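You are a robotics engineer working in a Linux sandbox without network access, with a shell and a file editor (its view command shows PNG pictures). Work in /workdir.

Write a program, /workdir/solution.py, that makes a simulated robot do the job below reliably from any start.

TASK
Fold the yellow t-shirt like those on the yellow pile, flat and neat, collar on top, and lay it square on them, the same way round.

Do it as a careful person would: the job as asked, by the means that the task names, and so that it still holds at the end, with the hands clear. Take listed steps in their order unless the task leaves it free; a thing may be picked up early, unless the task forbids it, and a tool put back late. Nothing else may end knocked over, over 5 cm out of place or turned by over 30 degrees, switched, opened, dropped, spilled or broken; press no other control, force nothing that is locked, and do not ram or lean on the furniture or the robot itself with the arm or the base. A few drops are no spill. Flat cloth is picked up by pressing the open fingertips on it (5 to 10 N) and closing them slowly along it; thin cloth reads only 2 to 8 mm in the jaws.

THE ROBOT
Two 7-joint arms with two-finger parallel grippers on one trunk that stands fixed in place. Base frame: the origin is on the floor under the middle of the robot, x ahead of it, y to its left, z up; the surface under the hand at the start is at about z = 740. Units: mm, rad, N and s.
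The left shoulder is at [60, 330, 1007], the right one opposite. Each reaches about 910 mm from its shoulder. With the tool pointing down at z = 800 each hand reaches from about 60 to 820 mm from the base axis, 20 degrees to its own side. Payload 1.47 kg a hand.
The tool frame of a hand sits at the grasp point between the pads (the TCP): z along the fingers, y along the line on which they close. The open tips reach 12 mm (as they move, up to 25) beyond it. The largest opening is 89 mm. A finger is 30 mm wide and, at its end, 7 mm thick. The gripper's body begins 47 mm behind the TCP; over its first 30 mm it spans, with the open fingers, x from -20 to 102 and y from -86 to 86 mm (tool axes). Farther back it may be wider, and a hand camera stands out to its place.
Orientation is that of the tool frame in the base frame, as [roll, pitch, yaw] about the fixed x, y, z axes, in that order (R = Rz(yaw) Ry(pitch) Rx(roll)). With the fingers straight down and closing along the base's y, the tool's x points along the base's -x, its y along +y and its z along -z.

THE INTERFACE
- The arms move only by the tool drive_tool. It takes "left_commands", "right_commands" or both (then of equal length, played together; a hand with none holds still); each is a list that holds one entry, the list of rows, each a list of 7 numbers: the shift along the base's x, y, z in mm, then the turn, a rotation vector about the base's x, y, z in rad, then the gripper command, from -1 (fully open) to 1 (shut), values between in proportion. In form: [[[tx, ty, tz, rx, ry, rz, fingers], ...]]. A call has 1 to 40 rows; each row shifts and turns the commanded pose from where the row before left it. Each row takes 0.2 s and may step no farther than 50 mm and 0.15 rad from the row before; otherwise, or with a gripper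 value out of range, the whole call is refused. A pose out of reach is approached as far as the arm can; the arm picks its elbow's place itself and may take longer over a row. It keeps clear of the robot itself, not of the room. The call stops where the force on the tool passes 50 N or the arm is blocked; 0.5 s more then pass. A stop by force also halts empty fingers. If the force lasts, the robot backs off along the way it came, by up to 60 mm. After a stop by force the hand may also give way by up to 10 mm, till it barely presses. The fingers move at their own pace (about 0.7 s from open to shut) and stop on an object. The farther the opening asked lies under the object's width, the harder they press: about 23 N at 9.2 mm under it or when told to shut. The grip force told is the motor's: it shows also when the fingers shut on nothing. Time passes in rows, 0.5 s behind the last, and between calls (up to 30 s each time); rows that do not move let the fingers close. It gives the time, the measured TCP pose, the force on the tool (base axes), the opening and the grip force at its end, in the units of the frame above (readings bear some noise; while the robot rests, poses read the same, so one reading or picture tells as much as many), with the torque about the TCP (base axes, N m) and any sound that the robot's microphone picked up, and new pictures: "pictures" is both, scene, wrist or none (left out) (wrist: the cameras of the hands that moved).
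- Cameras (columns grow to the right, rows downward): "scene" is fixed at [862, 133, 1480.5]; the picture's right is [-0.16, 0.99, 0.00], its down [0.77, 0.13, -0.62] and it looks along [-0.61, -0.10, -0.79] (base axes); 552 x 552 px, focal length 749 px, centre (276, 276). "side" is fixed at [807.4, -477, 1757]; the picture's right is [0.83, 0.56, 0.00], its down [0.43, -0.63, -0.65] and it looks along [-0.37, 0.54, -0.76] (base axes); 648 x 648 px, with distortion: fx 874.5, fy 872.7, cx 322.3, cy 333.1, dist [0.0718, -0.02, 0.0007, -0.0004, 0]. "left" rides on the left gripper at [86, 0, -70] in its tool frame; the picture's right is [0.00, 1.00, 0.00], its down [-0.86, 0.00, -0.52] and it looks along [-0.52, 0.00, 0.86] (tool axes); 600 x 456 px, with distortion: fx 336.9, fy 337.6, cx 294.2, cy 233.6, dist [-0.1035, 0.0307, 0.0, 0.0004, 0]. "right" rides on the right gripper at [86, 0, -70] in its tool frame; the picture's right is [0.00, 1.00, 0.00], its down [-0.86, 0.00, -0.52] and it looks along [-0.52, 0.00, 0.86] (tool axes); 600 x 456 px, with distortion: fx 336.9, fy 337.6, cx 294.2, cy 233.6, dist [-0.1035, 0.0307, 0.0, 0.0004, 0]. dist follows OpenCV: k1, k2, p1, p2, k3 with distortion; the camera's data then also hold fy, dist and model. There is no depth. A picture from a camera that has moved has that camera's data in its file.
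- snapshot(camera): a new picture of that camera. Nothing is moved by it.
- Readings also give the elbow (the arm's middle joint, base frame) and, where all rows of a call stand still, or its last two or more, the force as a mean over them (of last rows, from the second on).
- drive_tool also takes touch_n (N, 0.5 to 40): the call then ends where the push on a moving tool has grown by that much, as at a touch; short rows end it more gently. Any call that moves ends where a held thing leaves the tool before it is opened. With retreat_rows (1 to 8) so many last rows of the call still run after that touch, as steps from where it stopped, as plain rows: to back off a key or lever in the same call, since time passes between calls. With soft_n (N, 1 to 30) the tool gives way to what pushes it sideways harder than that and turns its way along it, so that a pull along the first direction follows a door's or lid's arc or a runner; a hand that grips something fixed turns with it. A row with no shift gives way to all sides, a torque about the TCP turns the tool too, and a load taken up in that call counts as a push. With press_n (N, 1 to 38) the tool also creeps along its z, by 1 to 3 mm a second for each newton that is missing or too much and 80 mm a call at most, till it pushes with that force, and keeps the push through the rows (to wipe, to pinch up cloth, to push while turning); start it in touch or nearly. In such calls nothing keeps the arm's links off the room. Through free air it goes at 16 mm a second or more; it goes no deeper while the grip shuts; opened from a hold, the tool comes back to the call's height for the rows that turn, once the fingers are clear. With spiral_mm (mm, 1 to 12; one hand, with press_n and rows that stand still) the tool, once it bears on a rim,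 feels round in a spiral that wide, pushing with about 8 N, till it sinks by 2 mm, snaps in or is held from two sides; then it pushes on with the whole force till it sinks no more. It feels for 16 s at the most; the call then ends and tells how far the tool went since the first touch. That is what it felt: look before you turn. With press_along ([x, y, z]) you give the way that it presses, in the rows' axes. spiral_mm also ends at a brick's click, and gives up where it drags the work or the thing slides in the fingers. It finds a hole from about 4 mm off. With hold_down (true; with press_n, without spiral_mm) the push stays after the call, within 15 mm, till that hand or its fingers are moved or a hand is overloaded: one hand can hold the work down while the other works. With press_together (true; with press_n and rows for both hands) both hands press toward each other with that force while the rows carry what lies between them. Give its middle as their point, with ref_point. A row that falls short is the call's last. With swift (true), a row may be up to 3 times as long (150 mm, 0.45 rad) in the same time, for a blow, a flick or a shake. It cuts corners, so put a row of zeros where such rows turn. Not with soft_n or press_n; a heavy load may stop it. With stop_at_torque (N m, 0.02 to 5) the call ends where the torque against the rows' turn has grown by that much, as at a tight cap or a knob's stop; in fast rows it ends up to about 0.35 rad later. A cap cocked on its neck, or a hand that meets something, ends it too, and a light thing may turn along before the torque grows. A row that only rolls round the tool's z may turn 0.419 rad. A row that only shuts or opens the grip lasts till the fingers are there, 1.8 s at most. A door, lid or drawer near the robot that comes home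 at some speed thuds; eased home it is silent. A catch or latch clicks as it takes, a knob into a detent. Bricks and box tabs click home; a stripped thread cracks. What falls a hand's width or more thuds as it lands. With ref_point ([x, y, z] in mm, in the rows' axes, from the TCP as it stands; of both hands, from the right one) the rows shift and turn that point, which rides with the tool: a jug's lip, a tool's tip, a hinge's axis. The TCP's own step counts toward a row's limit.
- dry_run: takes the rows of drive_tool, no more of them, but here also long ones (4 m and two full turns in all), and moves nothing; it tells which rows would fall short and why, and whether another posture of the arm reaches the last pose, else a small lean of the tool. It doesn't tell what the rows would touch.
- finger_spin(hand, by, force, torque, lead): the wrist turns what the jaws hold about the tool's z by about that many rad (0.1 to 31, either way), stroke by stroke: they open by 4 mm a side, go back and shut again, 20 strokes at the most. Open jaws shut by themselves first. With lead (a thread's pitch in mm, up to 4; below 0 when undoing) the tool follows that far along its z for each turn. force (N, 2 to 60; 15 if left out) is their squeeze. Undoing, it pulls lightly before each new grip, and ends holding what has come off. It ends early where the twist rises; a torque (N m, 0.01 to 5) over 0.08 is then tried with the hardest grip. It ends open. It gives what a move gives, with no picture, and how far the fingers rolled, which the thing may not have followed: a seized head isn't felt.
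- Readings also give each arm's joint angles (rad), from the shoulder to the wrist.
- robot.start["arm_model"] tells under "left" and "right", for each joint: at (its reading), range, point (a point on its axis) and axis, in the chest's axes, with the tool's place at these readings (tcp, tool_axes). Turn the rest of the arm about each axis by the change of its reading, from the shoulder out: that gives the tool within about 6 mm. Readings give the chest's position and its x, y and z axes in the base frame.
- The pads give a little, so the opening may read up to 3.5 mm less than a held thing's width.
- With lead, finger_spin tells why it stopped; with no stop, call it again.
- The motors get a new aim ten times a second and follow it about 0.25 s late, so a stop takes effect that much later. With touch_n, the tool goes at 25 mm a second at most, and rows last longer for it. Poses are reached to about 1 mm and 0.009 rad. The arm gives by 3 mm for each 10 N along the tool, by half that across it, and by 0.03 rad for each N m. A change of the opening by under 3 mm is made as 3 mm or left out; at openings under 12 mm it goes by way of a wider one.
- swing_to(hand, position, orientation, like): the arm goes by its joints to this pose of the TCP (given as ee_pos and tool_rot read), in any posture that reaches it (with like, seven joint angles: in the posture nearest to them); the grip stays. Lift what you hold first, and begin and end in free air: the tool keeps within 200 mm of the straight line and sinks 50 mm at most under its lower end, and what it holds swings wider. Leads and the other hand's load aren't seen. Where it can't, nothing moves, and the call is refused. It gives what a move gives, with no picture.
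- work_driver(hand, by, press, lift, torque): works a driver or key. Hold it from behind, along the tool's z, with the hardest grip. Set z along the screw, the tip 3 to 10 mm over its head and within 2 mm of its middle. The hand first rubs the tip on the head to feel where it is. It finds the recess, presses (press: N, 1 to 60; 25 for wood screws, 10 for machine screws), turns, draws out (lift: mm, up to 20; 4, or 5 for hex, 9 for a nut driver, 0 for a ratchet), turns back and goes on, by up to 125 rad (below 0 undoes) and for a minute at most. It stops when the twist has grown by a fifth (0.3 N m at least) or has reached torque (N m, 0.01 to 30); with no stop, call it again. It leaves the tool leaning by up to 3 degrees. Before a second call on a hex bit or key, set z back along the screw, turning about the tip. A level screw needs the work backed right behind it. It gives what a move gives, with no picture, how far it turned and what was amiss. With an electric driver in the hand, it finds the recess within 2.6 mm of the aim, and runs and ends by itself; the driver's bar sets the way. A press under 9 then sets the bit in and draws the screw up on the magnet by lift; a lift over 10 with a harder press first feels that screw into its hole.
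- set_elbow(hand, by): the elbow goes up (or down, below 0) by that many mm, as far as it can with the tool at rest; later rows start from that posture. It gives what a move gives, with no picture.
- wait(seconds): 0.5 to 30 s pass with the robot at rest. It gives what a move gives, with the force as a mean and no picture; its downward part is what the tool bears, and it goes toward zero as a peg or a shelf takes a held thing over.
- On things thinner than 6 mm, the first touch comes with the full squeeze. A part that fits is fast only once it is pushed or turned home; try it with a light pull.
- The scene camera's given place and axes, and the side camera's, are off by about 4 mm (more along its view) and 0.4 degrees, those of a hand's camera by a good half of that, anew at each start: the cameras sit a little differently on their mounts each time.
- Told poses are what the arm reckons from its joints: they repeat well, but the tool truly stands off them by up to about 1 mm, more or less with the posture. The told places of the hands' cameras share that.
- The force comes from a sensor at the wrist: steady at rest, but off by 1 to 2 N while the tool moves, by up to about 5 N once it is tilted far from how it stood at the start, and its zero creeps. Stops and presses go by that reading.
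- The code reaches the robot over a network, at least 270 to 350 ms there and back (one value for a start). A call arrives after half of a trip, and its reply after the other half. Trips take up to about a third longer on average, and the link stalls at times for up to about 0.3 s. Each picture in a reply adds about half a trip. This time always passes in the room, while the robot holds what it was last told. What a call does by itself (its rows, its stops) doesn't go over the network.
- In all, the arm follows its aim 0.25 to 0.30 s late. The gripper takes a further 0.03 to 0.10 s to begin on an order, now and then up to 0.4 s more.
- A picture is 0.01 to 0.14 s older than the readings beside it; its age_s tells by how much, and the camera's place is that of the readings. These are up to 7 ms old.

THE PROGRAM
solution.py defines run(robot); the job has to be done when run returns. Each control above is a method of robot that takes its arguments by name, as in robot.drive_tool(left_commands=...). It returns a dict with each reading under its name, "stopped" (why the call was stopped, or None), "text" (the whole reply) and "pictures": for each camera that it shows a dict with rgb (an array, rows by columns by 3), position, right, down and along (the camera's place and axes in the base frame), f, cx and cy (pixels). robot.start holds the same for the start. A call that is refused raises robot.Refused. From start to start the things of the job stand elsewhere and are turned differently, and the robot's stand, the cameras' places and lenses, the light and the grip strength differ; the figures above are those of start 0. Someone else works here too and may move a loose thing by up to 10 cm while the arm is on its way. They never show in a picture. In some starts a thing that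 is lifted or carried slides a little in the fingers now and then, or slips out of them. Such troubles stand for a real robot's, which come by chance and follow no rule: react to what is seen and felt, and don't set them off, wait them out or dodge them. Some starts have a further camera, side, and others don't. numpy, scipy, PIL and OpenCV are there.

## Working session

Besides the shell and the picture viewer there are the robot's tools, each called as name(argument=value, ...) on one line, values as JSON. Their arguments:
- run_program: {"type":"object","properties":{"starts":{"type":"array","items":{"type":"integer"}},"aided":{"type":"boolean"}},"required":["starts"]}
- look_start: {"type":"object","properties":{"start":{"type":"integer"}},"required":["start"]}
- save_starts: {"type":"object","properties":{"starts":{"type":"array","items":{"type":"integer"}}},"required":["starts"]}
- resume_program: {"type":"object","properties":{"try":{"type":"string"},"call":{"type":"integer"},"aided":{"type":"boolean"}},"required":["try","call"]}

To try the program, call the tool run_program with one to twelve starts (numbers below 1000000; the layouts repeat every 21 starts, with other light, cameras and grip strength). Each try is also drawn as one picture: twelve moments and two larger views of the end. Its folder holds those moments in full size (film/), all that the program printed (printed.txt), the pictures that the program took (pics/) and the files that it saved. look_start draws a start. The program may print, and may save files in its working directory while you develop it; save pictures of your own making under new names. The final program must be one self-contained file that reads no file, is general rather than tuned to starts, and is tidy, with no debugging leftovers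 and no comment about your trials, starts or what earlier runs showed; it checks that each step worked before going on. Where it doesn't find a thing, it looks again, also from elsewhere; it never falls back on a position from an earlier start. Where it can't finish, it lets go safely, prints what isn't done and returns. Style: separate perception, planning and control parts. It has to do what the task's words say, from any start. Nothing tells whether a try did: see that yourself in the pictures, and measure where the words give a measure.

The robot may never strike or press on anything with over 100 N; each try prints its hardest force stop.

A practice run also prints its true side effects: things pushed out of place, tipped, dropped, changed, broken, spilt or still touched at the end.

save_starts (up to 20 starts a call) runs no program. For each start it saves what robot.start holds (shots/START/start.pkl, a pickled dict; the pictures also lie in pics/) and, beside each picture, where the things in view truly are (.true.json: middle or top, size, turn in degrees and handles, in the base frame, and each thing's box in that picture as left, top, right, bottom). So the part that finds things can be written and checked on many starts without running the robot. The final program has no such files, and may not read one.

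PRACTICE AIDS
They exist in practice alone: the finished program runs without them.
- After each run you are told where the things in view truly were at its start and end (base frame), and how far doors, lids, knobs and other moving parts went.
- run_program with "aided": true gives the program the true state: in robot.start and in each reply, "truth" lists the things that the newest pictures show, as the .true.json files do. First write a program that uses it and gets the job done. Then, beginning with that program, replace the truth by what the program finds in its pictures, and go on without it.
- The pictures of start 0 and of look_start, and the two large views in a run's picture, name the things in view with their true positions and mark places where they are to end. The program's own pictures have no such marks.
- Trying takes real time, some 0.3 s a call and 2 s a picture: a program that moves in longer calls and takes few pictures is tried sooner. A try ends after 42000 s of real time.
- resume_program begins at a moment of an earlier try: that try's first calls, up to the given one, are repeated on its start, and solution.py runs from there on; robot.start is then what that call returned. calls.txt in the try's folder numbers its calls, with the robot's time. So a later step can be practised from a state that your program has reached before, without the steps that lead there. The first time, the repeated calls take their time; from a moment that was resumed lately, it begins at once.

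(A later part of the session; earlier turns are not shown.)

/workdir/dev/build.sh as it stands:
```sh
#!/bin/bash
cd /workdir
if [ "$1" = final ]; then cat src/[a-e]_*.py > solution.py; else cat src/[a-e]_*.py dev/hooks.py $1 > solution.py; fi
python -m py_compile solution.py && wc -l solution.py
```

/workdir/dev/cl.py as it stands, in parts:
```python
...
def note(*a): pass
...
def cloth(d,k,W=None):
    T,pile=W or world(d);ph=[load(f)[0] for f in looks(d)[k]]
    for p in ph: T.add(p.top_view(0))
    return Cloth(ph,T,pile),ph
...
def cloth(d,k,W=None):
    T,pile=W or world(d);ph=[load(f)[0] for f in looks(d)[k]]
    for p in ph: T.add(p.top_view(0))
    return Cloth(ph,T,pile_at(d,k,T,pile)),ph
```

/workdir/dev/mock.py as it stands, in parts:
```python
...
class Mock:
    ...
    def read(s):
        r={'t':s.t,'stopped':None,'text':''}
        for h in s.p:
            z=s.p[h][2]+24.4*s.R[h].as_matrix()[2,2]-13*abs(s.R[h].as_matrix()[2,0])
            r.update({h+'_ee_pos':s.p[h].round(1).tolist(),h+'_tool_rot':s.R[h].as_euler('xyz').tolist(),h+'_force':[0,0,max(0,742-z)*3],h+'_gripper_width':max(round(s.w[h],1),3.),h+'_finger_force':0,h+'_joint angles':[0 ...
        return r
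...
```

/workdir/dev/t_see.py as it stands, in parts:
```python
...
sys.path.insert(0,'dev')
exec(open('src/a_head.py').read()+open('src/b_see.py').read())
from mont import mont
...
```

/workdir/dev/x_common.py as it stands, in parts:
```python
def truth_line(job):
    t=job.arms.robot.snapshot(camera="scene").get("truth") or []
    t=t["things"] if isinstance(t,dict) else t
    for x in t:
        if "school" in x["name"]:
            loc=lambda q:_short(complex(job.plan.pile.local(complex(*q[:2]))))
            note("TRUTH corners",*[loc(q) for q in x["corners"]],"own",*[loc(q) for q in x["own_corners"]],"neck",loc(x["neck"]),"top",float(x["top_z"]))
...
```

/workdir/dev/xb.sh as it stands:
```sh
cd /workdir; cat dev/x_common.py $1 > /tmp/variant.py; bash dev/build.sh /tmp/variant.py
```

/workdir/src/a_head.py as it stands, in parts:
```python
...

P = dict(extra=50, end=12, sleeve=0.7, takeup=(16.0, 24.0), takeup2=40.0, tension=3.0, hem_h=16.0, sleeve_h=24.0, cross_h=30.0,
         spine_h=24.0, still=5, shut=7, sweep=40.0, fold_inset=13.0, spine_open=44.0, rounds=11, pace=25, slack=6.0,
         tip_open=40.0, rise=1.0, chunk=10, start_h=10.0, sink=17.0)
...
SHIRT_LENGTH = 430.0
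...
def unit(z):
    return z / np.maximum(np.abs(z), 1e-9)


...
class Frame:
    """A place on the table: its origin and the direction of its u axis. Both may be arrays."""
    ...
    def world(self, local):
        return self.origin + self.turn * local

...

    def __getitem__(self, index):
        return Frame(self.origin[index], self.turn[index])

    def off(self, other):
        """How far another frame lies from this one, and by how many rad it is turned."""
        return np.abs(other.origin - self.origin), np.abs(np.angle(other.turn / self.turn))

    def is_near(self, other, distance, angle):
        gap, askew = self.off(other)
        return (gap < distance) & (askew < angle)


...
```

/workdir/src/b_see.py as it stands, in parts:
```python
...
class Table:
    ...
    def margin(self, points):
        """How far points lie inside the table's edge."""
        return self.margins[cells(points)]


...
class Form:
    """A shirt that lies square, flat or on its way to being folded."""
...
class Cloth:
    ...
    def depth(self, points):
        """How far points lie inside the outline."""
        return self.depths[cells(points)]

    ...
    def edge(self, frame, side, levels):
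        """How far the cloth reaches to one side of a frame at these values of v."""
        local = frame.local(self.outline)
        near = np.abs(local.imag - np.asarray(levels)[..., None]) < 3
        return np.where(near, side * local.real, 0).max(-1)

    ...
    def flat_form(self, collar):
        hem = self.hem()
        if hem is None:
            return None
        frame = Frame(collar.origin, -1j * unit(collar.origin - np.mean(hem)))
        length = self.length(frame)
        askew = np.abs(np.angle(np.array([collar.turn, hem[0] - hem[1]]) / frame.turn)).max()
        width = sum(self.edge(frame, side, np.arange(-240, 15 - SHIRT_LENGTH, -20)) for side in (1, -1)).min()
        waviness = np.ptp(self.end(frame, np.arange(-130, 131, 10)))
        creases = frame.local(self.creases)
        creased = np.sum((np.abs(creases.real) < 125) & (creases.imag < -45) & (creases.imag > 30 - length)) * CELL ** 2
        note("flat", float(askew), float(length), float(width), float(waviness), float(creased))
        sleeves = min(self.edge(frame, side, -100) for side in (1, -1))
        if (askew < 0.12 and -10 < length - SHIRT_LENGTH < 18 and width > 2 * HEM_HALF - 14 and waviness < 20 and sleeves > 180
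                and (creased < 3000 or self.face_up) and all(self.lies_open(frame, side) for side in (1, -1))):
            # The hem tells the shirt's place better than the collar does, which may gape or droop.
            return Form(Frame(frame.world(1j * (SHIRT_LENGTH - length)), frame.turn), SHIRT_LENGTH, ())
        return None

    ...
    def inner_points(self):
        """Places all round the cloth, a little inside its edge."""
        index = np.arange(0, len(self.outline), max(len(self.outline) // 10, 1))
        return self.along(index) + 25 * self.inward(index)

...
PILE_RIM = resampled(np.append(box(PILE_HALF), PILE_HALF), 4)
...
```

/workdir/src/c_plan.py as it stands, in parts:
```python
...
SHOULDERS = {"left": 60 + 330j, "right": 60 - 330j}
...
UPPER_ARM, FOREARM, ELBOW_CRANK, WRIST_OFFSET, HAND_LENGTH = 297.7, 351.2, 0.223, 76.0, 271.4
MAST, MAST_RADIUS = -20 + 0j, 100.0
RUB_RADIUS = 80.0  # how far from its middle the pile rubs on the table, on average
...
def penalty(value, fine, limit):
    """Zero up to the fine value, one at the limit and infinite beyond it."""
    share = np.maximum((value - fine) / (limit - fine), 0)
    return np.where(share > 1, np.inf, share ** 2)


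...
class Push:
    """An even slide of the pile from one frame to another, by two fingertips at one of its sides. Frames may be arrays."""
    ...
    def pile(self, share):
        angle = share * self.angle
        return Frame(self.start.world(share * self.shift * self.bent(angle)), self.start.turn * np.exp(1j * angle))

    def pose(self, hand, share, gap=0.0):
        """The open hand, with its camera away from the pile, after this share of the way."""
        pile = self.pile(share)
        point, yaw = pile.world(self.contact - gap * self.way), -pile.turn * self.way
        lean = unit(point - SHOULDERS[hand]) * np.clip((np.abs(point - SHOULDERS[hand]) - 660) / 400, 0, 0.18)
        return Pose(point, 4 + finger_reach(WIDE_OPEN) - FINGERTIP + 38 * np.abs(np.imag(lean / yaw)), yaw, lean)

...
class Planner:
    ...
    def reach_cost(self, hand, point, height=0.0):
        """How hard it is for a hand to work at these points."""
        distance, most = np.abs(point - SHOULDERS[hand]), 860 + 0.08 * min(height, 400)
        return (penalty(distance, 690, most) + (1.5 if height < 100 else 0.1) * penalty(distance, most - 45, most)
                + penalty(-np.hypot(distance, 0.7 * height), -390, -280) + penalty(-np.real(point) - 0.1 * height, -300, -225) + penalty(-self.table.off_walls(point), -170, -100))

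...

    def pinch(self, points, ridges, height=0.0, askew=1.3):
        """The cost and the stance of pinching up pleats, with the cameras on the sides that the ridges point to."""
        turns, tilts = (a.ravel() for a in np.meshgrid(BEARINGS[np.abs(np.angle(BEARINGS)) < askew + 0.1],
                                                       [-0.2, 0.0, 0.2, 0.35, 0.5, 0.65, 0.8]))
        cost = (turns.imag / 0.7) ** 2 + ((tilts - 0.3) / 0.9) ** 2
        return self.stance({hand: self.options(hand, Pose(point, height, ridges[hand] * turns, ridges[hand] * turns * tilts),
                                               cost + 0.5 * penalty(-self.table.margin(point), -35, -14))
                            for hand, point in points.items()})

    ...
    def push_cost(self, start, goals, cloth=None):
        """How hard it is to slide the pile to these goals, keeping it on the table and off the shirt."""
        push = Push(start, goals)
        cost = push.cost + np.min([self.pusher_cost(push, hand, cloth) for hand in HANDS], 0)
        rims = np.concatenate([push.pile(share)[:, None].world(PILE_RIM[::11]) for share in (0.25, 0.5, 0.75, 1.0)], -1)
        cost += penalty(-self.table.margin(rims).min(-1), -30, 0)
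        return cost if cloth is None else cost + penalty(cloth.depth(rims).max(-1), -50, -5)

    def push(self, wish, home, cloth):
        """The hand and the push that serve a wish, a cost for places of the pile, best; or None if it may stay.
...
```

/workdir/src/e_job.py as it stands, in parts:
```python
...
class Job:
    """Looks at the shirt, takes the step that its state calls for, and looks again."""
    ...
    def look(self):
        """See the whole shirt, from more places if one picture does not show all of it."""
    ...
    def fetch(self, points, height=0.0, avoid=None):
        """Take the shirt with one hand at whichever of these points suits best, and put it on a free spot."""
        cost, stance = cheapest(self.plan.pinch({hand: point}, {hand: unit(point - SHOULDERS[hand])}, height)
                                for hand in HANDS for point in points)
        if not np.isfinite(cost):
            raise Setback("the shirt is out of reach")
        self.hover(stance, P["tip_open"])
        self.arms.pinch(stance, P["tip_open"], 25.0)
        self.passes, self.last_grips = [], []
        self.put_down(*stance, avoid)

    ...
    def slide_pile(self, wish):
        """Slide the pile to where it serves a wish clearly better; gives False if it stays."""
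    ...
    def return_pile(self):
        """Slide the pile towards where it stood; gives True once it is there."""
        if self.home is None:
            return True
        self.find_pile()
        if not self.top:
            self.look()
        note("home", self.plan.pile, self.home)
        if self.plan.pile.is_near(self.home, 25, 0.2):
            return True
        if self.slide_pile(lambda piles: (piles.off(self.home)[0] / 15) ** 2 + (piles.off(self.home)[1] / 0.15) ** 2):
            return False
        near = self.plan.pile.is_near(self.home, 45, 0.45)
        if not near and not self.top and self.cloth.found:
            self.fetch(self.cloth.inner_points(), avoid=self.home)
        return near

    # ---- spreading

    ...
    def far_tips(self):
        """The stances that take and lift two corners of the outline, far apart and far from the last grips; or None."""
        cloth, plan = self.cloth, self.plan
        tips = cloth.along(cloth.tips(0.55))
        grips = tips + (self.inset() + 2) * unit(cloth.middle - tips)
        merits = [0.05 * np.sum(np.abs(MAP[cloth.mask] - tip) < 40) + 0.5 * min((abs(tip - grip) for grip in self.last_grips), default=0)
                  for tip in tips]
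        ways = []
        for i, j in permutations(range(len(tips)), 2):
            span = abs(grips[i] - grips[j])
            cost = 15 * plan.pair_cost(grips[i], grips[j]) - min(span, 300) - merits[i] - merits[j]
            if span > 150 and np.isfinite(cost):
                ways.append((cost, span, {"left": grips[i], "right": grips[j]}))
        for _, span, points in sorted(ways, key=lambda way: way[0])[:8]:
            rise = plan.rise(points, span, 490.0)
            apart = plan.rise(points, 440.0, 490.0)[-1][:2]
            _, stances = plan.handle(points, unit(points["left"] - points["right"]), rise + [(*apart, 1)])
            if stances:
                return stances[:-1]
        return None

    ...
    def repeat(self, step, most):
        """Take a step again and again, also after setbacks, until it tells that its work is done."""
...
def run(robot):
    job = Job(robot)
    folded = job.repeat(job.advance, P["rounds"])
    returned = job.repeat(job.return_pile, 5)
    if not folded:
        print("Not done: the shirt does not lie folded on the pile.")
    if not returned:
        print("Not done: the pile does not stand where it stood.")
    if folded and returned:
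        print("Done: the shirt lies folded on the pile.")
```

```bash
cd /workdir; cp -r src dev/src_v5; cat /tmp/ed1.py | head -20; cat > /tmp/e.py <<'E'
exec(open('/tmp/ed1.py').read().split('# ---')[0]) if False else None
def sub(f,a,b):
    s=open('src/'+f).read(); assert s.count(a)==1,(f,a,s.count(a)); open('src/'+f,'w').write(s.replace(a,b))
sub('a_head.py','takeup2=40.0','takeup2=54.0')
sub('b_see.py','''        sleeves = min(self.edge(frame, side, -100) for side in (1, -1))
''','''        sleeves = min(self.edge(frame, side, -100) for side in (1, -1))
        # The hem tells the shirt's place better than the collar does, which may gape or droop.
        frame = Frame(frame.world(1j * (SHIRT_LENGTH - length)), frame.turn)
''')
sub('b_see.py','''            # The hem tells the shirt's place better than the collar does, which may gape or droop.
            return Form(Frame(frame.world(1j * (SHIRT_LENGTH - length)), frame.turn), SHIRT_LENGTH, ())
''','''            return Form(frame, SHIRT_LENGTH, ())
''')
sub('c_plan.py','penalty(-np.hypot(distance, 0.7 * height), -390, -280)','penalty(-np.hypot(distance, 0.8 * height), -440, -NEAREST)')
sub('c_plan.py','''cost + 0.5 * penalty(-self.table.margin(point), -35, -14))''','''cost + 0.5 * penalty(-self.table.margin(point), -35, -14)
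                                               + 0.5 * penalty(-abs(point - SHOULDERS[hand]), -410, -NEAREST))''')
sub('c_plan.py','''MAST, MAST_RADIUS''','''NEAREST = 360.0  # nearer to its shoulder, a hand does not press gently
MAST, MAST_RADIUS''')
sub('e_job.py','''        if not self.top:
            self.look()
        note("home", self.plan.pile, self.home)
        if self.plan.pile.is_near(self.home, 25, 0.2):
            return True
        if self.slide_pile(lambda piles: (piles.off(self.home)[0] / 15) ** 2 + (piles.off(self.home)[1] / 0.15) ** 2):
            return False
        near = self.plan.pile.is_near(self.home, 45, 0.45)
        if not near and not self.top and self.cloth.found:
            self.fetch(self.cloth.inner_points(), avoid=self.home)
        return near
''','''        note("home", self.plan.pile, self.home)
        if self.plan.pile.is_near(self.home, 25, 0.2):
            return True
        if not self.top:
            self.look()
            if self.cloth.found and self.cloth.depth(Push(self.plan.pile, self.home).swept()).max() > -20:
                self.fetch(self.cloth.inner_points(), avoid=self.home)
                return False
        slid = self.slide_pile(lambda piles: (piles.off(self.home)[0] / 15) ** 2 + (piles.off(self.home)[1] / 0.15) ** 2)
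        return not slid and self.plan.pile.is_near(self.home, 45, 0.45)
''')
sub('c_plan.py','''    def pose(self, hand, share, gap=0.0):
''','''    def swept(self):
        """Points (last axis) over which the pile's rim passes."""
        return np.concatenate([np.stack([self.pile(share).world(point) for point in PILE_RIM[::11]], -1) for share in (0.25, 0.5, 0.75, 1.0)], -1)

    def pose(self, hand, share, gap=0.0):
''')
sub('c_plan.py','''np.concatenate([push.pile(share)[:, None].world(PILE_RIM[::11]) for share in (0.25, 0.5, 0.75, 1.0)], -1)''','push.swept()')
sub('e_job.py','job.repeat(job.return_pile, 5)','job.repeat(job.return_pile, 8)')
E
python /tmp/e.py; bash dev/build.sh dev/v0.py; cat dev/msum.sh; sed -n 1,200p dev/mock.py | head -150
```

```text
import re
def sub(f,a,b,n=1):
    s=open('src/'+f).read(); assert s.count(a)>=1,(f,a); assert n==0 or s.count(a)==n,(f,a,s.count(a)); open('src/'+f,'w').write(s.replace(a,b))
def between(f,a,b,new):
    s=open('src/'+f).read(); i=s.index(a); j=s.index(b,i); open('src/'+f,'w').write(s[:i]+new+s[j:])
1741 solution.py
for k in ${@:-$(seq 0 19)}; do echo -n "$k: "; grep -E "way |tips |folds|delivery|!!|Error|> fetch|top |push |wish|home " /tmp/mock/$k/log.txt | sed -E 's/^ +//; s/way //; s/shoulders/sh/; s/delivery /d/; s/folds /f/; s/([0-9]\.[0-9])[0-9]+/\1/g; s/F\[\(([-0-9]+),([-0-9]+)\) ([-0-9]+)\]/\1,\2@\3/g; s/wish [0-9]+ ([0-9.]+) \1$/./; s/^top.*/top/' | tr '\n' ';' | cut -c1-560; echo; done
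"""Kinematic stand-in for the robot: catches coding errors and tries the planner. The cloth is a picture that a script replaces."""
import sys,pickle,os,numpy as np,cv2
from scipy.spatial.transform import Rotation as Rot
LAY={0:(370,549,94,739,-244,-61,-626),1:(270,412,-12,474,-332,-69,-760),2:(270,519,5,520,-234,-65,-636),3:(420,612,36,668,-254,-64,-686),4:(416,685,267,666,-83,-121,-376),5:(320,529,17,649,-370,-73,-690),6:(318,506,222,587,-122,-121,-432),7:(270,425,92,571,-250,-73,-640),8:(315,528,194,523,-263,-105,-540),9:(370,514,199,553,-150,-75,-400),10:(268,499,291,518,-25,-88,-378),11:(275,523,223,532,-122,-69,-420),12:(366,516,330,594,60,-78,-378),13:(220,393,39,519,-392,-64,-674),14:(270,454,303,582,-54,-115,-380),15:(220,413,165,578,-73,-56,-474),16:(215,391,120,521,-201,-95,-600),17:(222,389,-152,585,-488,-118,-882),18:(416,619,-165,660,-584,-120,-878),19:(422,660,253,668,37,-114,-378)}
class Refused(Exception): pass
class Mock:
    Refused=Refused
    def __init__(s,k,g):
        s.g=g;s.L=LAY[k];s.start=pickle.load(open(f'/workdir/shots/{k}/start.pkl','rb'));s.start.pop('truth',None)
        s.p={h:np.array(s.start[h+'_ee_pos']) for h in('left','right')};s.R={h:Rot.from_euler('xyz',s.start[h+'_tool_rot']) for h in s.p};s.w={h:88.7 for h in s.p};s.t=0
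        s.pile=g['Frame'](s.L[3]+1j*s.L[4],np.exp(1j*np.radians(s.L[5])))
        s.poly=s.L[1]+1j*s.L[2]+np.exp(-1j*.9)*np.array([141,100*np.exp(.5j),75j,138*np.exp(2.63j),85*np.exp(3.3j),112*np.exp(-2.8j),112*np.exp(-2.6j),108*np.exp(-2.3j),106*np.exp(-1.4j),90*np.exp(-1j),113*np.exp(-.62j),100*np.exp(-.4j),140*np.exp(-.15j)])
        s.bow=None;s.packet=None
    def read(s):
        r={'t':s.t,'stopped':None,'text':''}
        for h in s.p:
            z=s.p[h][2]+24.4*s.R[h].as_matrix()[2,2]-13*abs(s.R[h].as_matrix()[2,0])
            r.update({h+'_ee_pos':s.p[h].round(1).tolist(),h+'_tool_rot':s.R[h].as_euler('xyz').tolist(),h+'_force':[0,0,max(0,742-z)*3],h+'_gripper_width':max(round(s.w[h],1),3.),h+'_finger_force':0,h+'_joint angles':[0]*7,h+'_elbow':[60,330 if h=='left' else -330,1300]})
        return r
    def swing_to(s,hand,position,orientation,like=None): s.p[hand]=np.array(position);s.R[hand]=Rot.from_euler('xyz',orientation);s.t+=3;return s.read()
    def wait(s,seconds): s.t+=seconds;return s.read()
    def drive_tool(s,**k):
        n=set()
        if k.get('touch_n')==2.4:
            m=(s.p['left']+s.p['right'])/2;s.p['left']=m+[0,202,0];s.p['right']=m-[0,202,0];return dict(s.read(),stopped='touch')
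        for h in s.p:
            for r in k.get(h+'_commands',[[]])[0]:
                assert np.linalg.norm(r[:3])<=50 and np.linalg.norm(r[3:6])<=.15 and abs(r[6])<=1,r
                s.p[h]=s.p[h]+r[:3];s.R[h]=Rot.from_rotvec(r[3:6])*s.R[h];s.w[h]=(1-r[6])*44.5
            if h+'_commands' in k: n.add(len(k[h+'_commands'][0]))
        assert len(n)==1 and 1<=max(n)<=40
        s.t+=.2*max(n)+.8;return s.read()
    def snapshot(s,camera):
        if camera=='scene': return {'pictures':{camera:{}}}
        R=s.R[camera].as_matrix();pic=dict(position=s.p[camera]+R@[86,0,-70],right=R@[0,1,0],down=R@[-.856,0,-.517],along=R@[-.517,0,.856],f=337.,cx=300.,cy=228.)
        def px(z,h):
            d=np.stack([z.real,z.imag,0*z.real+740+h],-1)-pic['position'];zz=np.maximum(d@pic['along'],20)
            return np.stack([d@pic['right']/zz*337+300,d@pic['down']/zz*337+228],-1).round().astype(np.int32)
        im=np.zeros((456,600,3),np.uint8);u,v=np.meshgrid((np.arange(600)-300)/337,(np.arange(456)-228)/337)
        r=u[...,None]*pic['right']+v[...,None]*pic['down']+pic['along'];P=pic['position']+r*((740-pic['position'][2])/np.minimum(r[...,2:],-1e-3))
        im[:]=(200,120,80);im[(P[...,0]>s.L[0])&(P[...,0]<s.L[0]+860)&(P[...,1]>s.L[6])&(P[...,1]<s.L[6]+1380)]=(100,130,170)
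        Y=(220,185,80);bow=np.array([0+3j,34+24j,34-24j,-3j,-34-24j,-34+24j])*.88+0j
        def folded(F,h):
            cv2.fillPoly(im,[px(F.world(s.g['box'](89+108j)),h)],Y);cv2.fillPoly(im,[px(F.world(bow-5-11j),h)],(220,100,70));cv2.fillPoly(im,[px(F.world(s.g['box'](45+5j)-65j),h)],(150,140,90))
        cv2.fillPoly(im,[px(s.pile.world(s.g['box'](89+108j)),0)],Y);folded(s.pile,41)
        if s.packet is not None: folded(s.packet,60)
        elif s.poly is not None: cv2.fillPoly(im,[px(s.poly,4)],Y)
        if s.bow is not None: cv2.fillPoly(im,[px(s.bow.world(bow-117j),4)],(220,100,70))
        pic['rgb']=im;return {'pictures':{camera:pic},'stopped':None,'text':''}
if __name__=='__main__':
    src=open('/workdir/solution.py').read();script=open('/workdir/dev/mock_script.py').read()
    for k in map(int,sys.argv[1:]):
        os.makedirs(f'/tmp/mock/{k}',exist_ok=True);os.chdir(f'/tmp/mock/{k}');os.system('rm -f *')
        g={'__name__':'__main__'};exec(compile(src,'solution.py','exec'),g);m=Mock(k,g);g['M']=m;exec(script,g);import time;t0=time.time();g['run'](m);print(k,'cpu',round(time.time()-t0),'t',round(m.t),open('log.txt').read().count('!!'),'setbacks')
```

```bash
cd /workdir; cat > /tmp/e.py <<'E'
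exec(open('/tmp/ed1.py').read().split('\n\n')[0]) if False else None
def sub(f,a,b,n=1):
    s=open('src/'+f).read(); assert s.count(a)>=1 and (n==0 or s.count(a)==n),(f,a,s.count(a)); open('src/'+f,'w').write(s.replace(a,b))
sub('a_head.py','''    def __getitem__(self, index):
''','''    def each(self, local):
        """The world points (last axis) that these local points are in each of the frames."""
        return np.expand_dims(self.origin, -1) + np.expand_dims(self.turn, -1) * local

    def __getitem__(self, index):
''')
sub('c_plan.py','np.stack([self.pile(share).world(point) for point in PILE_RIM[::11]], -1)','self.pile(share).each(PILE_RIM[::11])')
sub('c_plan.py','[:, None].world(','.each(',0)
sub('b_see.py','[:, None].world(','.each(',0)
E
python /tmp/e.py; grep -n "\.each(" src/*; bash dev/build.sh dev/v0.py; (python dev/mock.py 1 13 16 17 15 14 10 > /tmp/m1.txt 2>&1 &  python dev/mock.py 2 7 11 8 6 12 4 18 > /tmp/m2.txt 2>&1; wait); cat /tmp/m1.txt /tmp/m2.txt | tail -40;  bash dev/msum.sh 1 13 16 17 15 14 10 2 7 11 8 6 12 4 18
```

```text
src/b_see.py:276:        rough = np.abs(frames.each(shape) - runs).mean(1)
src/c_plan.py:152:        return np.concatenate([self.pile(share).each(PILE_RIM[::11]) for share in (0.25, 0.5, 0.75, 1.0)], -1)
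src/c_plan.py:344:        cost += self.edge_cost(sites.each(hold.footprint))
src/c_plan.py:346:            cost += 8 * penalty(-self.table.margin(sites.each(both_sides(54))).min(-1), -10, 40)
src/c_plan.py:364:        cost += self.pile_cost(sites.each(hold.footprint)) + self.outlook(hold, sites, side if order == ORDERS[0] else -side)
src/c_plan.py:467:        covered = sites[good].each(hold.footprint)
1745 solution.py
Done: the shirt lies folded on the pile.
1 cpu 8 t 302 0 setbacks
Not done: the shirt does not lie folded on the pile.
13 cpu 6 t 324 0 setbacks
Not done: the shirt does not lie folded on the pile.
16 cpu 6 t 337 0 setbacks
Done: the shirt lies folded on the pile.
17 cpu 8 t 355 0 setbacks
Not done: the shirt does not lie folded on the pile.
15 cpu 6 t 340 0 setbacks
Done: the shirt lies folded on the pile.
14 cpu 8 t 313 0 setbacks
Done: the shirt lies folded on the pile.
10 cpu 8 t 314 0 setbacks
Done: the shirt lies folded on the pile.
2 cpu 8 t 264 0 setbacks
Done: the shirt lies folded on the pile.
7 cpu 7 t 265 0 setbacks
Done: the shirt lies folded on the pile.
11 cpu 8 t 350 0 setbacks
Done: the shirt lies folded on the pile.
8 cpu 8 t 339 0 setbacks
Done: the shirt lies folded on the pile.
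6 cpu 7 t 314 0 setbacks
Done: the shirt lies folded on the pile.
12 cpu 8 t 281 0 setbacks
Done: the shirt lies folded on the pile.
4 cpu 10 t 281 0 setbacks
Done: the shirt lies folded on the pile.
18 cpu 10 t 320 0 setbacks
1: .;tips 0.3 745,30@-98 192.9;.;hem inf None;tips 0.2 715,135@-105 193.2;.;hem inf None;tips 0.4 715,30@-120 193.1;.;hem 3.1 340,75@82;.;sh 5.0 340,75@82;f[0.5 0.1];f[0.1];f[1.4];.;d1.2;top;

13: .;> fetch arr(11,);.;> fetch arr(11,);.;> fetch arr(11,);.;> fetch arr(11,);.;> fetch arr(11,);.;> fetch arr(11,);.;> fetch arr(11,);.;> fetch arr(11,);.;> fetch arr(11,);.;> fetch arr(11,);.;> fetch arr(11,);.;> fetch arr(11,);

16: .;> fetch arr(11,);wish 591 6.1 4.8;push right 521,-201@-95 531,-322@-69;.;> fetch arr(11,);.;> fetch arr(11,);.;> fetch arr(11,);.;> fetch arr(11,);.;> fetch arr(11,);.;> fetch arr(11,);.;> fetch arr(11,);.;> fetch arr(11,);.;> fetch arr(11,);.;> fetch arr(11,);home 537,-327@-66 521,-201@-95;wish 232 82.4 1.4;push right 537,-327@-66 521,-201@-95;home 526,-206@-93 521,-201@-95;

17: wish 1172 10.1 5.8;push right 585,-488@-117 577,-327@-57;.;tips 0.4 757,75@-90 194.1;.;hem inf None;tips 0.8 757,15@-112 193.2;.;hem 3.0 337,30@90;.;sh 5.3 352,60@82;f[0.6 0.1];f[0.0];f[1.5];.;d1.2;top;home 583,-332@-54 585,-488@-117;wish 396 162.5 1.9;push right 583,-332@-54 585,-488@-117;home 591,-493@-113 585,-488@-117;

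15: wish 632 32.0 6.8;push right 578,-73@-56 619,-239@-81;.;> fetch arr(11,);.;> fetch arr(11,);.;> fetch arr(11,);.;> fetch arr(11,);.;> fetch arr(11,);.;> fetch arr(11,);.;> fetch arr(11,);.;> fetch arr(11,);.;> fetch arr(11,);.;> fetch arr(11,);.;> fetch arr(11,);home 625,-244@-80 578,-73@-56;wish 121 148.0 1.3;push right 625,-244@-80 578,-73@-56;home 584,-78@-54 578,-73@-56;

14: wish 681 32.2 5.9;push right 582,-54@-115 533,-252@-89;.;tips 0.2 745,105@-98 188.7;.;hem inf None;tips 0.5 715,120@-120 194.1;.;hem 3.6 355,120@82;.;sh 5.7 355,120@82;f[0.5 0.0];f[0.0];f[1.5];.;d1.0;top;home 539,-258@-88 582,-54@-115;wish 427 202.0 1.6;push right 539,-258@-88 582,-54@-115;home 588,-60@-113 582,-54@-115;

10: wish 460 32.0 5.6;push right 518,-26@-87 529,-245@-79;.;tips 0.2 728,120@-98 188.6;.;hem inf None;tips 0.7 668,90@-135 195.3;.;hem 3.6 353,120@82;.;sh 5.9 353,120@82;f[0.5 0.0];f[0.0];f[1.5];.;d1.1;top;home 535,-251@-76 518,-26@-87;wish 592 228.3 1.4;push right 535,-251@-76 518,-26@-87;home 524,-31@-85 518,-26@-87;

2: .;tips 0.7 745,135@-90 191.3;.;hem inf None;tips 0.3 730,105@-112 192.9;.;hem 5.0 355,165@82;.;sh 6.7 355,150@82;f[0.5 0.1];f[0.1];f[1.6];.;d1.2;top;

7: .;tips 0.3 745,120@-98 188.3;.;hem inf None;tips 0.6 700,135@-120 194.1;.;hem 3.9 355,120@82;.;sh 5.8 355,120@82;f[0.5 0.0];f[0.1];f[1.5];.;d1.2;top;

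11: wish 375 32.0 5.2;push right 532,-121@-69 570,-278@-78;.;tips 0.2 751,90@-98 188.3;.;hem inf None;tips 0.4 721,195@-98 194.5;.;hem inf None;tips 0.5 721,105@-120 192.8;.;hem 3.1 346,90@82;.;sh 5.2 346,90@82;f[0.5 0.0];f[0.0];f[1.5];.;d1.2;top;home 575,-283@-75 532,-121@-69;wish 505 125.4 1.3;push right 575,-283@-75 532,-121@-69;home 537,-126@-66 532,-121@-69;

8: .;tips 0.3 761,75@-98 189.0;.;hem inf None;tips 0.6 746,180@-90 195.7;.;hem inf None;tips 0.9 746,75@-120 192.9;.;hem 3.9 356,150@82;.;sh 6.2 356,135@82;f[0.5 0.1];f[0.1];f[1.6];.;push right 523,-263@-105 539,-123@-88;.;d0.9;top;home 545,-128@-86 523,-263@-105;wish 654 88.0 1.3;push right 545,-128@-86 523,-263@-105;home 529,-269@-102 523,-263@-105;

6: wish 271 32.6 5.5;push right 587,-122@-121 528,-296@-87;.;tips 0.2 763,60@-90 187.3;.;hem inf None;tips 0.6 763,60@-112 193.2;.;hem 3.0 343,75@82;.;sh 4.9 343,75@82;f[0.5 0.1];f[0.0];f[1.4];.;d1.1;top;home 534,-301@-84 587,-122@-121;wish 341 173.9 1.7;push right 534,-301@-84 587,-122@-121;home 593,-127@-118 587,-122@-121;

12: wish 544 32.2 7.8;push left 594,60@-77 602,-246@-86;.;tips 0.9 796,120@-90 189.3;.;hem 5.8 376,105@90;.;sh 6.6 376,120@82;f[0.6 0.2];f[0.2];f[1.8];.;d1.2;top;home 608,-251@-82 594,60@-77;wish 426 430.4 1.5;push right 608,-251@-82 594,60@-77;home 600,54@-76 594,60@-77;

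4: wish 124 33.2 10.9;push left 666,-84@-121 609,-259@-86;.;tips 2.0 831,105@-90 187.6;.;hem 9.5 411,105@82;.;sh 11.1 411,60@90;f[0.7 1.0];f[0.7];f[3.2];.;d1.0;top;home 615,-264@-84 666,-84@-121;wish 99 175.0 1.7;push right 615,-264@-84 666,-84@-121;home 672,-89@-117 666,-84@-121;

18: .;tips 1.8 816,0@-90 190.8;wish 452 12.7 8.8;push right 660,-584@-119 634,-341@-59;.;hem 7.6 411,15@90;.;sh 8.9 411,15@90;f[0.8 0.8];f[0.8];f[2.6];.;d0.9;top;home 640,-346@-56 660,-584@-119;wish 287 306.0 1.5;push right 640,-346@-56 660,-584@-119;home 665,-588@-116 660,-584@-119;
```

```bash
cd /workdir; cat > /tmp/ed.py <<'E'
def sub(f,a,b,n=1):
    s=open('src/'+f).read(); assert s.count(a)>=1 and (n==0 or s.count(a)==n),(f,a,s.count(a)); open('src/'+f,'w').write(s.replace(a,b))
def between(f,a,b,new):
    s=open('src/'+f).read(); i=s.index(a); j=s.index(b,i); open('src/'+f,'w').write(s[:i]+new+s[j:])
E
cat > /tmp/e.py <<'E'
exec(open('/tmp/ed.py').read())
sub('c_plan.py','penalty(-np.hypot(distance, 0.8 * height), -440, -NEAREST)','1.5 * penalty(-np.hypot(distance, 0.7 * height), -420, -290)')
sub('c_plan.py','''cost + 0.5 * penalty(-self.table.margin(point), -35, -14)
                                               + 0.5 * penalty(-abs(point - SHOULDERS[hand]), -410, -NEAREST))''','''cost + 0.5 * penalty(-self.table.margin(point), -35, -14)
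                                               + penalty(nearest - abs(point - SHOULDERS[hand]), -60, 0))''')
sub('c_plan.py','def pinch(self, points, ridges, height=0.0, askew=1.3):','def pinch(self, points, ridges, height=0.0, askew=1.3, nearest=290.0):')
sub('c_plan.py','NEAREST = 360.0  # nearer to its shoulder, a hand does not press gently','NEAREST_HEAP = 365.0  # nearer to its shoulder, an arm is too stiff to press gently on thick cloth')
sub('e_job.py','{hand: unit(point - SHOULDERS[hand])}, height)','{hand: unit(point - SHOULDERS[hand])}, height, nearest=NEAREST_HEAP)')
sub('e_job.py','rise + [(*apart, 1)])','rise + [(*apart, 1)], nearest=NEAREST_HEAP)')
sub('e_job.py','''            if span > 150 and np.isfinite(cost):''','''            if span > 150 and np.isfinite(cost) and min(abs(grips[i] - SHOULDERS["left"]), abs(grips[j] - SHOULDERS["right"])) > NEAREST_HEAP:''')
E
python /tmp/e.py; bash dev/build.sh dev/v0.py; (python dev/mock.py 1 13 16 17 15 14 10 > /tmp/m1.txt 2>&1 &  python dev/mock.py 2 7 11 8 6 12 4 18 > /tmp/m2.txt 2>&1; wait); cat /tmp/m1.txt /tmp/m2.txt | grep -v Done;  bash dev/msum.sh 1 13 16 17 15 14 10 2 7 11 8 6 12 4 18 | cut -c1-200 | grep .; cat dev/mock_script.py
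```

```text
1745 solution.py
1 cpu 6 t 232 0 setbacks
Not done: the shirt does not lie folded on the pile.
13 cpu 5 t 324 0 setbacks
Not done: the shirt does not lie folded on the pile.
16 cpu 6 t 315 0 setbacks
17 cpu 7 t 313 0 setbacks
Not done: the shirt does not lie folded on the pile.
15 cpu 6 t 340 0 setbacks
14 cpu 7 t 283 0 setbacks
10 cpu 7 t 278 0 setbacks
2 cpu 6 t 229 0 setbacks
7 cpu 6 t 227 0 setbacks
11 cpu 6 t 279 0 setbacks
8 cpu 6 t 229 0 setbacks
6 cpu 6 t 280 0 setbacks
12 cpu 7 t 280 0 setbacks
4 cpu 10 t 281 0 setbacks
18 cpu 10 t 320 0 setbacks
1: .;tips 0.3 745,30@-98 192.9;.;hem 2.8 325,75@82;.;sh 3.3 325,75@82;f[0.4 0.0];f[0.0];f[1.1];.;d1.2;top;
13: .;> fetch arr(11,);.;> fetch arr(11,);.;> fetch arr(11,);.;> fetch arr(11,);.;> fetch arr(11,);.;> fetch arr(11,);.;> fetch arr(11,);.;> fetch arr(11,);.;> fetch arr(11,);.;> fetch arr(11,);.;> fe
16: .;> fetch arr(11,);.;> fetch arr(11,);.;> fetch arr(11,);.;> fetch arr(11,);.;> fetch arr(11,);.;> fetch arr(11,);.;> fetch arr(11,);.;> fetch arr(11,);.;> fetch arr(11,);.;> fetch arr(11,);.;> fe
17: wish 1190 9.5 5.1;push right 585,-488@-117 577,-327@-57;.;tips 0.4 757,75@-90 194.1;.;hem 2.8 322,30@90;.;sh 3.4 322,75@82;f[0.4 0.0];f[0.0];f[1.1];.;d1.3;top;home 583,-333@-55 585,-488@-117;wish 
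15: wish 632 32.0 6.0;push right 578,-73@-56 630,-255@-73;.;> fetch arr(11,);.;> fetch arr(11,);.;> fetch arr(11,);.;> fetch arr(11,);.;> fetch arr(11,);.;> fetch arr(11,);.;> fetch arr(11,);.;> fetch
14: wish 698 32.2 5.0;push right 582,-54@-115 525,-270@-89;.;tips 0.2 745,75@-98 188.7;.;hem 3.2 325,105@82;.;sh 3.7 325,105@82;f[0.4 0.0];f[0.0];f[1.1];.;d1.1;top;home 531,-275@-86 582,-54@-115;wish 
10: wish 472 32.0 4.6;push right 518,-26@-87 529,-245@-79;.;tips 0.2 728,120@-98 188.6;.;hem 4.4 338,120@82;.;sh 3.8 323,120@82;f[0.3 0.1];f[0.1];f[1.1];.;d1.1;top;home 535,-251@-77 518,-26@-87;wish 6
2: .;tips 0.7 745,135@-90 191.3;.;hem 4.8 340,165@82;.;sh 4.2 325,150@82;f[0.3 0.0];f[0.0];f[1.1];.;d1.2;top;
7: .;tips 0.3 745,120@-98 188.3;.;hem 3.6 325,105@90;.;sh 4.5 325,135@82;f[0.3 0.0];f[0.0];f[1.1];.;d1.2;top;
11: wish 377 5.1 4.4;push right 532,-121@-69 570,-278@-78;.;tips 0.2 751,90@-98 188.3;.;hem 3.1 331,105@82;.;sh 3.6 331,105@82;f[0.5 0.0];f[0.1];f[1.2];.;d1.2;top;home 575,-283@-75 532,-121@-69;wish 5
8: .;tips 0.3 761,75@-98 189.0;.;hem 3.7 341,150@82;.;sh 4.4 341,150@82;f[0.5 0.1];f[0.1];f[1.4];.;d0.9;top;
6: wish 291 32.6 4.9;push right 587,-122@-121 528,-296@-87;.;tips 0.2 763,60@-90 187.3;.;hem 3.1 343,90@82;.;sh 3.7 343,90@82;f[0.5 0.0];f[0.1];f[1.4];.;d1.1;top;home 535,-301@-85 587,-122@-121;wish 3
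12: wish 554 32.2 7.4;push left 594,60@-77 636,-218@-77;.;tips 1.1 796,150@-90 189.3;.;hem 5.2 376,120@90;.;sh 6.2 376,150@82;f[0.6 0.3];f[0.3];f[1.8];.;d1.2;top;home 642,-222@-75 594,60@-77;wish 450 
4: wish 124 33.2 10.9;push left 666,-84@-121 609,-259@-86;.;tips 2.0 831,105@-90 187.6;.;hem 9.3 411,105@82;.;sh 11.1 411,60@90;f[0.7 1.0];f[0.7];f[3.2];.;d1.0;top;home 615,-264@-84 666,-84@-121;wish 
18: .;tips 1.8 816,0@-90 190.8;wish 452 12.7 8.8;push right 660,-584@-119 634,-341@-59;.;hem 7.6 411,15@90;.;sh 8.9 411,15@90;f[0.8 0.8];f[0.8];f[2.6];.;d0.9;top;home 640,-346@-56 660,-584@-119;wish 2
_lay=Job.lay;_F=[None];SHIRT_SHAPE=both_halves(HALF_SHAPE)
_spreading=Planner.spreading
def lay(self,hold,site,flight,descent):
    h=self.arms.stance();_lay(self,hold,site,flight,descent)
    s=np.sign(site.local(descent[-1]['left'].point).real)
    if hold.grips is None:
        sh=both_halves(np.array([-60j,150-60j,190-140j,160-170j,158-426j,-429j]))+40j
        M.poly=site.world(sh);M.bow=site if s<0 else None;M.flat=False
    else:
        face=s*(1 if abs(M.taken['left'].point-hold.grips[0])<1 else -1)
        drooped=both_halves(np.append(HALF_SHAPE[:95:2],[200-110j,195-190j,160-200j,158-426j,-429j]))
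        M.poly=site.world(drooped);_F[0]=site;M.bow=site if face<0 else None;M.flat=getattr(M,'n',0)>0;M.n=1
Job.lay=lay
_take=Job.take
def take(self,stance,*a,**k): M.taken=stance;return _take(self,stance,*a,**k)
Job.take=take
_form=Cloth.form
Cloth.form=lambda s,m:_form(s,m) if getattr(M,'flat',False) else None
_fold=Job.fold
def fold(self,form):
    _rel=Arms.release;got=[]
    Arms.release=lambda s,st,away,*a:(got.append(away),_rel(s,st,away,*a))
    r=_fold(self,form);Arms.release=_rel
    if r:
        a=got[0]/_F[0].turn;l=_F[0].local(M.poly)
        l=resampled(np.append(l,l[0]),5)
        if abs(a.imag)>.5: l=l.real+1j*np.maximum(l.imag,-212)
        elif a.real>0: l=np.maximum(l.real,-92-.037*l.imag)+1j*l.imag
        else: l=np.minimum(l.real,92+.037*l.imag)+1j*l.imag
        M.poly=_F[0].world(l)
    return r
Job.fold=fold
_del=Job.deliver
def deliver(self,form):
    r=_del(self,form)
    if r: M.packet=M.pile;M.poly=None
    return r
Job.deliver=deliver
_slide=Job.slide_pile
def slide_pile(self,wish):
    r=_slide(self,wish)
    if r:
        M.pile=Frame(complex(self.plan.pile.origin)+6-5j,complex(self.plan.pile.turn)*np.exp(.04j))
        if M.packet is not None: M.packet=M.pile
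    return r
Job.slide_pile=slide_pile
```

```bash
cd /workdir; cat > dev/v9.py <<'E'
def variant(robot):
    P.update(rounds=26)
    lop=Job.lies_on_pile
    def lies(s):
        r=lop(s); truth_line(s); return r
    Job.lies_on_pile=lies
E
cat dev/x_common.py; cat dev/hooks.py; bash dev/xb.sh dev/v9.py
```

```text
def truth_line(job):
    t=job.arms.robot.snapshot(camera="scene").get("truth") or []
    t=t["things"] if isinstance(t,dict) else t
    for x in t:
        if "school" in x["name"]:
            loc=lambda q:_short(complex(job.plan.pile.local(complex(*q[:2]))))
            note("TRUTH corners",*[loc(q) for q in x["corners"]],"own",*[loc(q) for q in x["own_corners"]],"neck",loc(x["neck"]),"top",float(x["top_z"]))
def side_views(job):
    pile=job.plan.pile
    for hand in HANDS:
        other=[h for h in HANDS if h!=hand][0]
        with suppress(Setback):
            d=unit(pile.origin-SHOULDERS[hand])
            job.arms.travel({other:rest_pose(other),hand:Pose(pile.origin-d*130,130.,d,d*1.0)},WIDE_OPEN)
            job.arms.photo(hand)
def resumed(robot,meant,rounds):
    job=Job(robot); job.meant=meant; job.passes=["shoulders"]
    job.near=meant.frame.world(-150j) if meant else job.near
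    job.repeat(job.advance,rounds)
    truth_line(job)
    return job

# ---------------- development tracing (not part of the final program)
import pickle, time, traceback, functools
np.set_printoptions(precision=1, suppress=True, linewidth=200)
_t0 = time.time(); _depth = [0]; _n = [0]; _calls = [0]
def _short(v):
    if isinstance(v, (complex, np.complexfloating)): return f"({v.real:.2f},{v.imag:.2f})" if abs(v) < 3 else f"({v.real:.0f},{v.imag:.0f})"
    if isinstance(v, (float, np.floating)): return f"{v:.2f}"
    if isinstance(v, Pose): return f"P[{_short(complex(v.point))} h{v.height:.0f} yaw{np.degrees(np.angle(v.yaw)):.0f} lean{abs(v.lean):.2f}@{np.degrees(np.angle(v.lean)):.0f}]"
    if isinstance(v, Frame) and np.ndim(v.origin) == 0: return f"F[{_short(complex(v.origin))} {np.degrees(np.angle(v.turn)):.0f}]"
    if isinstance(v, dict): return "{" + " ".join(f"{str(k)[:1]}:{_short(x)}" for k, x in v.items()) + "}"
    if isinstance(v, (list, tuple)): return "[" + " ".join(_short(x) for x in v[:8]) + "]"
    if isinstance(v, np.ndarray): return _short(list(v)) if v.size <= 8 and v.ndim == 1 else (_short(v.item()) if v.ndim == 0 else f"arr{v.shape}")
    if isinstance(v, (str, int, bool, type(None), np.integer, np.bool_)): return str(v)
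    return type(v).__name__
def note(*a):
    with open("log.txt", "a") as f: f.write("  " * _depth[0] + " ".join(map(_short, a)) + "\n")
class _Robot:
    def __init__(s, r): s._r = r; s.start = r.start; s.Refused = r.Refused; s.last = r.start
    def __getattr__(s, name):
        def call(**kw):
            _calls[0] += 1
            r = getattr(s._r, name)(**kw)
            if name == "snapshot":
                _n[0] += 1; cam = kw["camera"]
                pickle.dump((r["pictures"][cam], r.get("truth"), {k: v for k, v in s.last.items() if k not in ("pictures", "truth")}), open(f"p{_n[0]:02d}_{cam}.pkl", "wb"))
                t = r.get("truth") or []
                t = t["things"] if isinstance(t, dict) else t
                note(f"#{_calls[0]} snap p{_n[0]:02d}_{cam}", *[f"open={x.get('lies_open')}" for x in t if "school" in x["name"]])
            elif "t" in r:
                s.last = r
                n = max([len(v[0]) for k, v in kw.items() if k.endswith("commands")] + [0])
                odd = [l for l in r["text"].split("\n") if any(w in l for w in ("short", "sound", "heard", "reach", "clear"))]
                note(f"#{_calls[0]} {name[:5]}{n} t={r['t']:.1f}/{time.time()-_t0:.0f}", *[f"{h[0]}:{np.array(r[h+'_ee_pos'])}F{np.array(r[h+'_force'])}w{r[h+'_gripper_width']} J{np.array(r[h+'_joint angles'])[[2,4,5,6]]} ey{r[h+'_elbow'][1]:.0f}" for h in HANDS if h + "_commands" in kw or kw.get("hand") == h], "STOP " + str(r["stopped"]) if r["stopped"] else "", " ".join(odd)[:300])
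            return r
        return call
def _traced(f, label):
    @functools.wraps(f)
    def g(s, *a, **k):
        note(">", label, *a, *[f"{x}={_short(y)}" for x, y in k.items()]); _depth[0] += 1
        try: r = f(s, *a, **k)
        except Exception as e:
            note("!!", label, repr(e)); raise
        finally: _depth[0] -= 1
        if r is not None and not isinstance(r, (Photo, Cloth)): note("<", label, r)
        return r
    return g
for _k, _f in list(vars(Job).items()):
    if callable(_f) and not _k.startswith("_") and not isinstance(_f, staticmethod) and _k not in ("photo_of", "holds", "inset", "pile_in", "hover", "far_tips", "next_folds", "advance", "lay", "repeat", "slide_pile"): setattr(Job, _k, _traced(_f, _k))
_run = run
def run(robot):
    key = int(abs(robot.start["left_ee_pos"][0] * 10 + robot.start["right_ee_pos"][1] * 10))
    if "variant" in globals(): variant(robot)
    try: _run(_Robot(robot))
    except Exception: note(traceback.format_exc()); print("EXC", traceback.format_exc()[-160:])
_STARTS = np.array([[401, 231, 1080, 443, -136, 998], [379, 101, 1090, 358, -160, 1088], [547, 342, 1029, 442, -138, 1001], [420, 193, 1037, 426, -180, 1047], [408, 494, 1028, 462, 25, 1088], [420, 194, 1034, 438, -148, 1031], [346, 407, 1105, 459, 59, 1032], [355, 164, 1091, 451, -101, 1050], [478, 430, 1000, 382, -82, 1059], [424, 510, 1106, 462, 22, 1012], [348, 483, 1100, 463, 21, 1087], [416, 487, 1094, 462, -22, 1059], [404, 449, 1105, 388, 46, 1093], [420, 193, 1062, 432, -165, 1028], [432, 482, 1048, 389, 43, 1049], [384, 516, 1074, 461, 41, 1013], [390, 250, 1105, 378, -100, 1092], [528, 10, 1041, 449, -452, 1001], [459, 59, 1007, 476, -460, 1065], [396, 473, 1088, 463, 10, 1065]])
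def layout(robot):
    return int(np.argmin(np.abs(_STARTS - (list(robot.start["left_ee_pos"]) + list(robot.start["right_ee_pos"]))).sum(1)))
1771 solution.py
```

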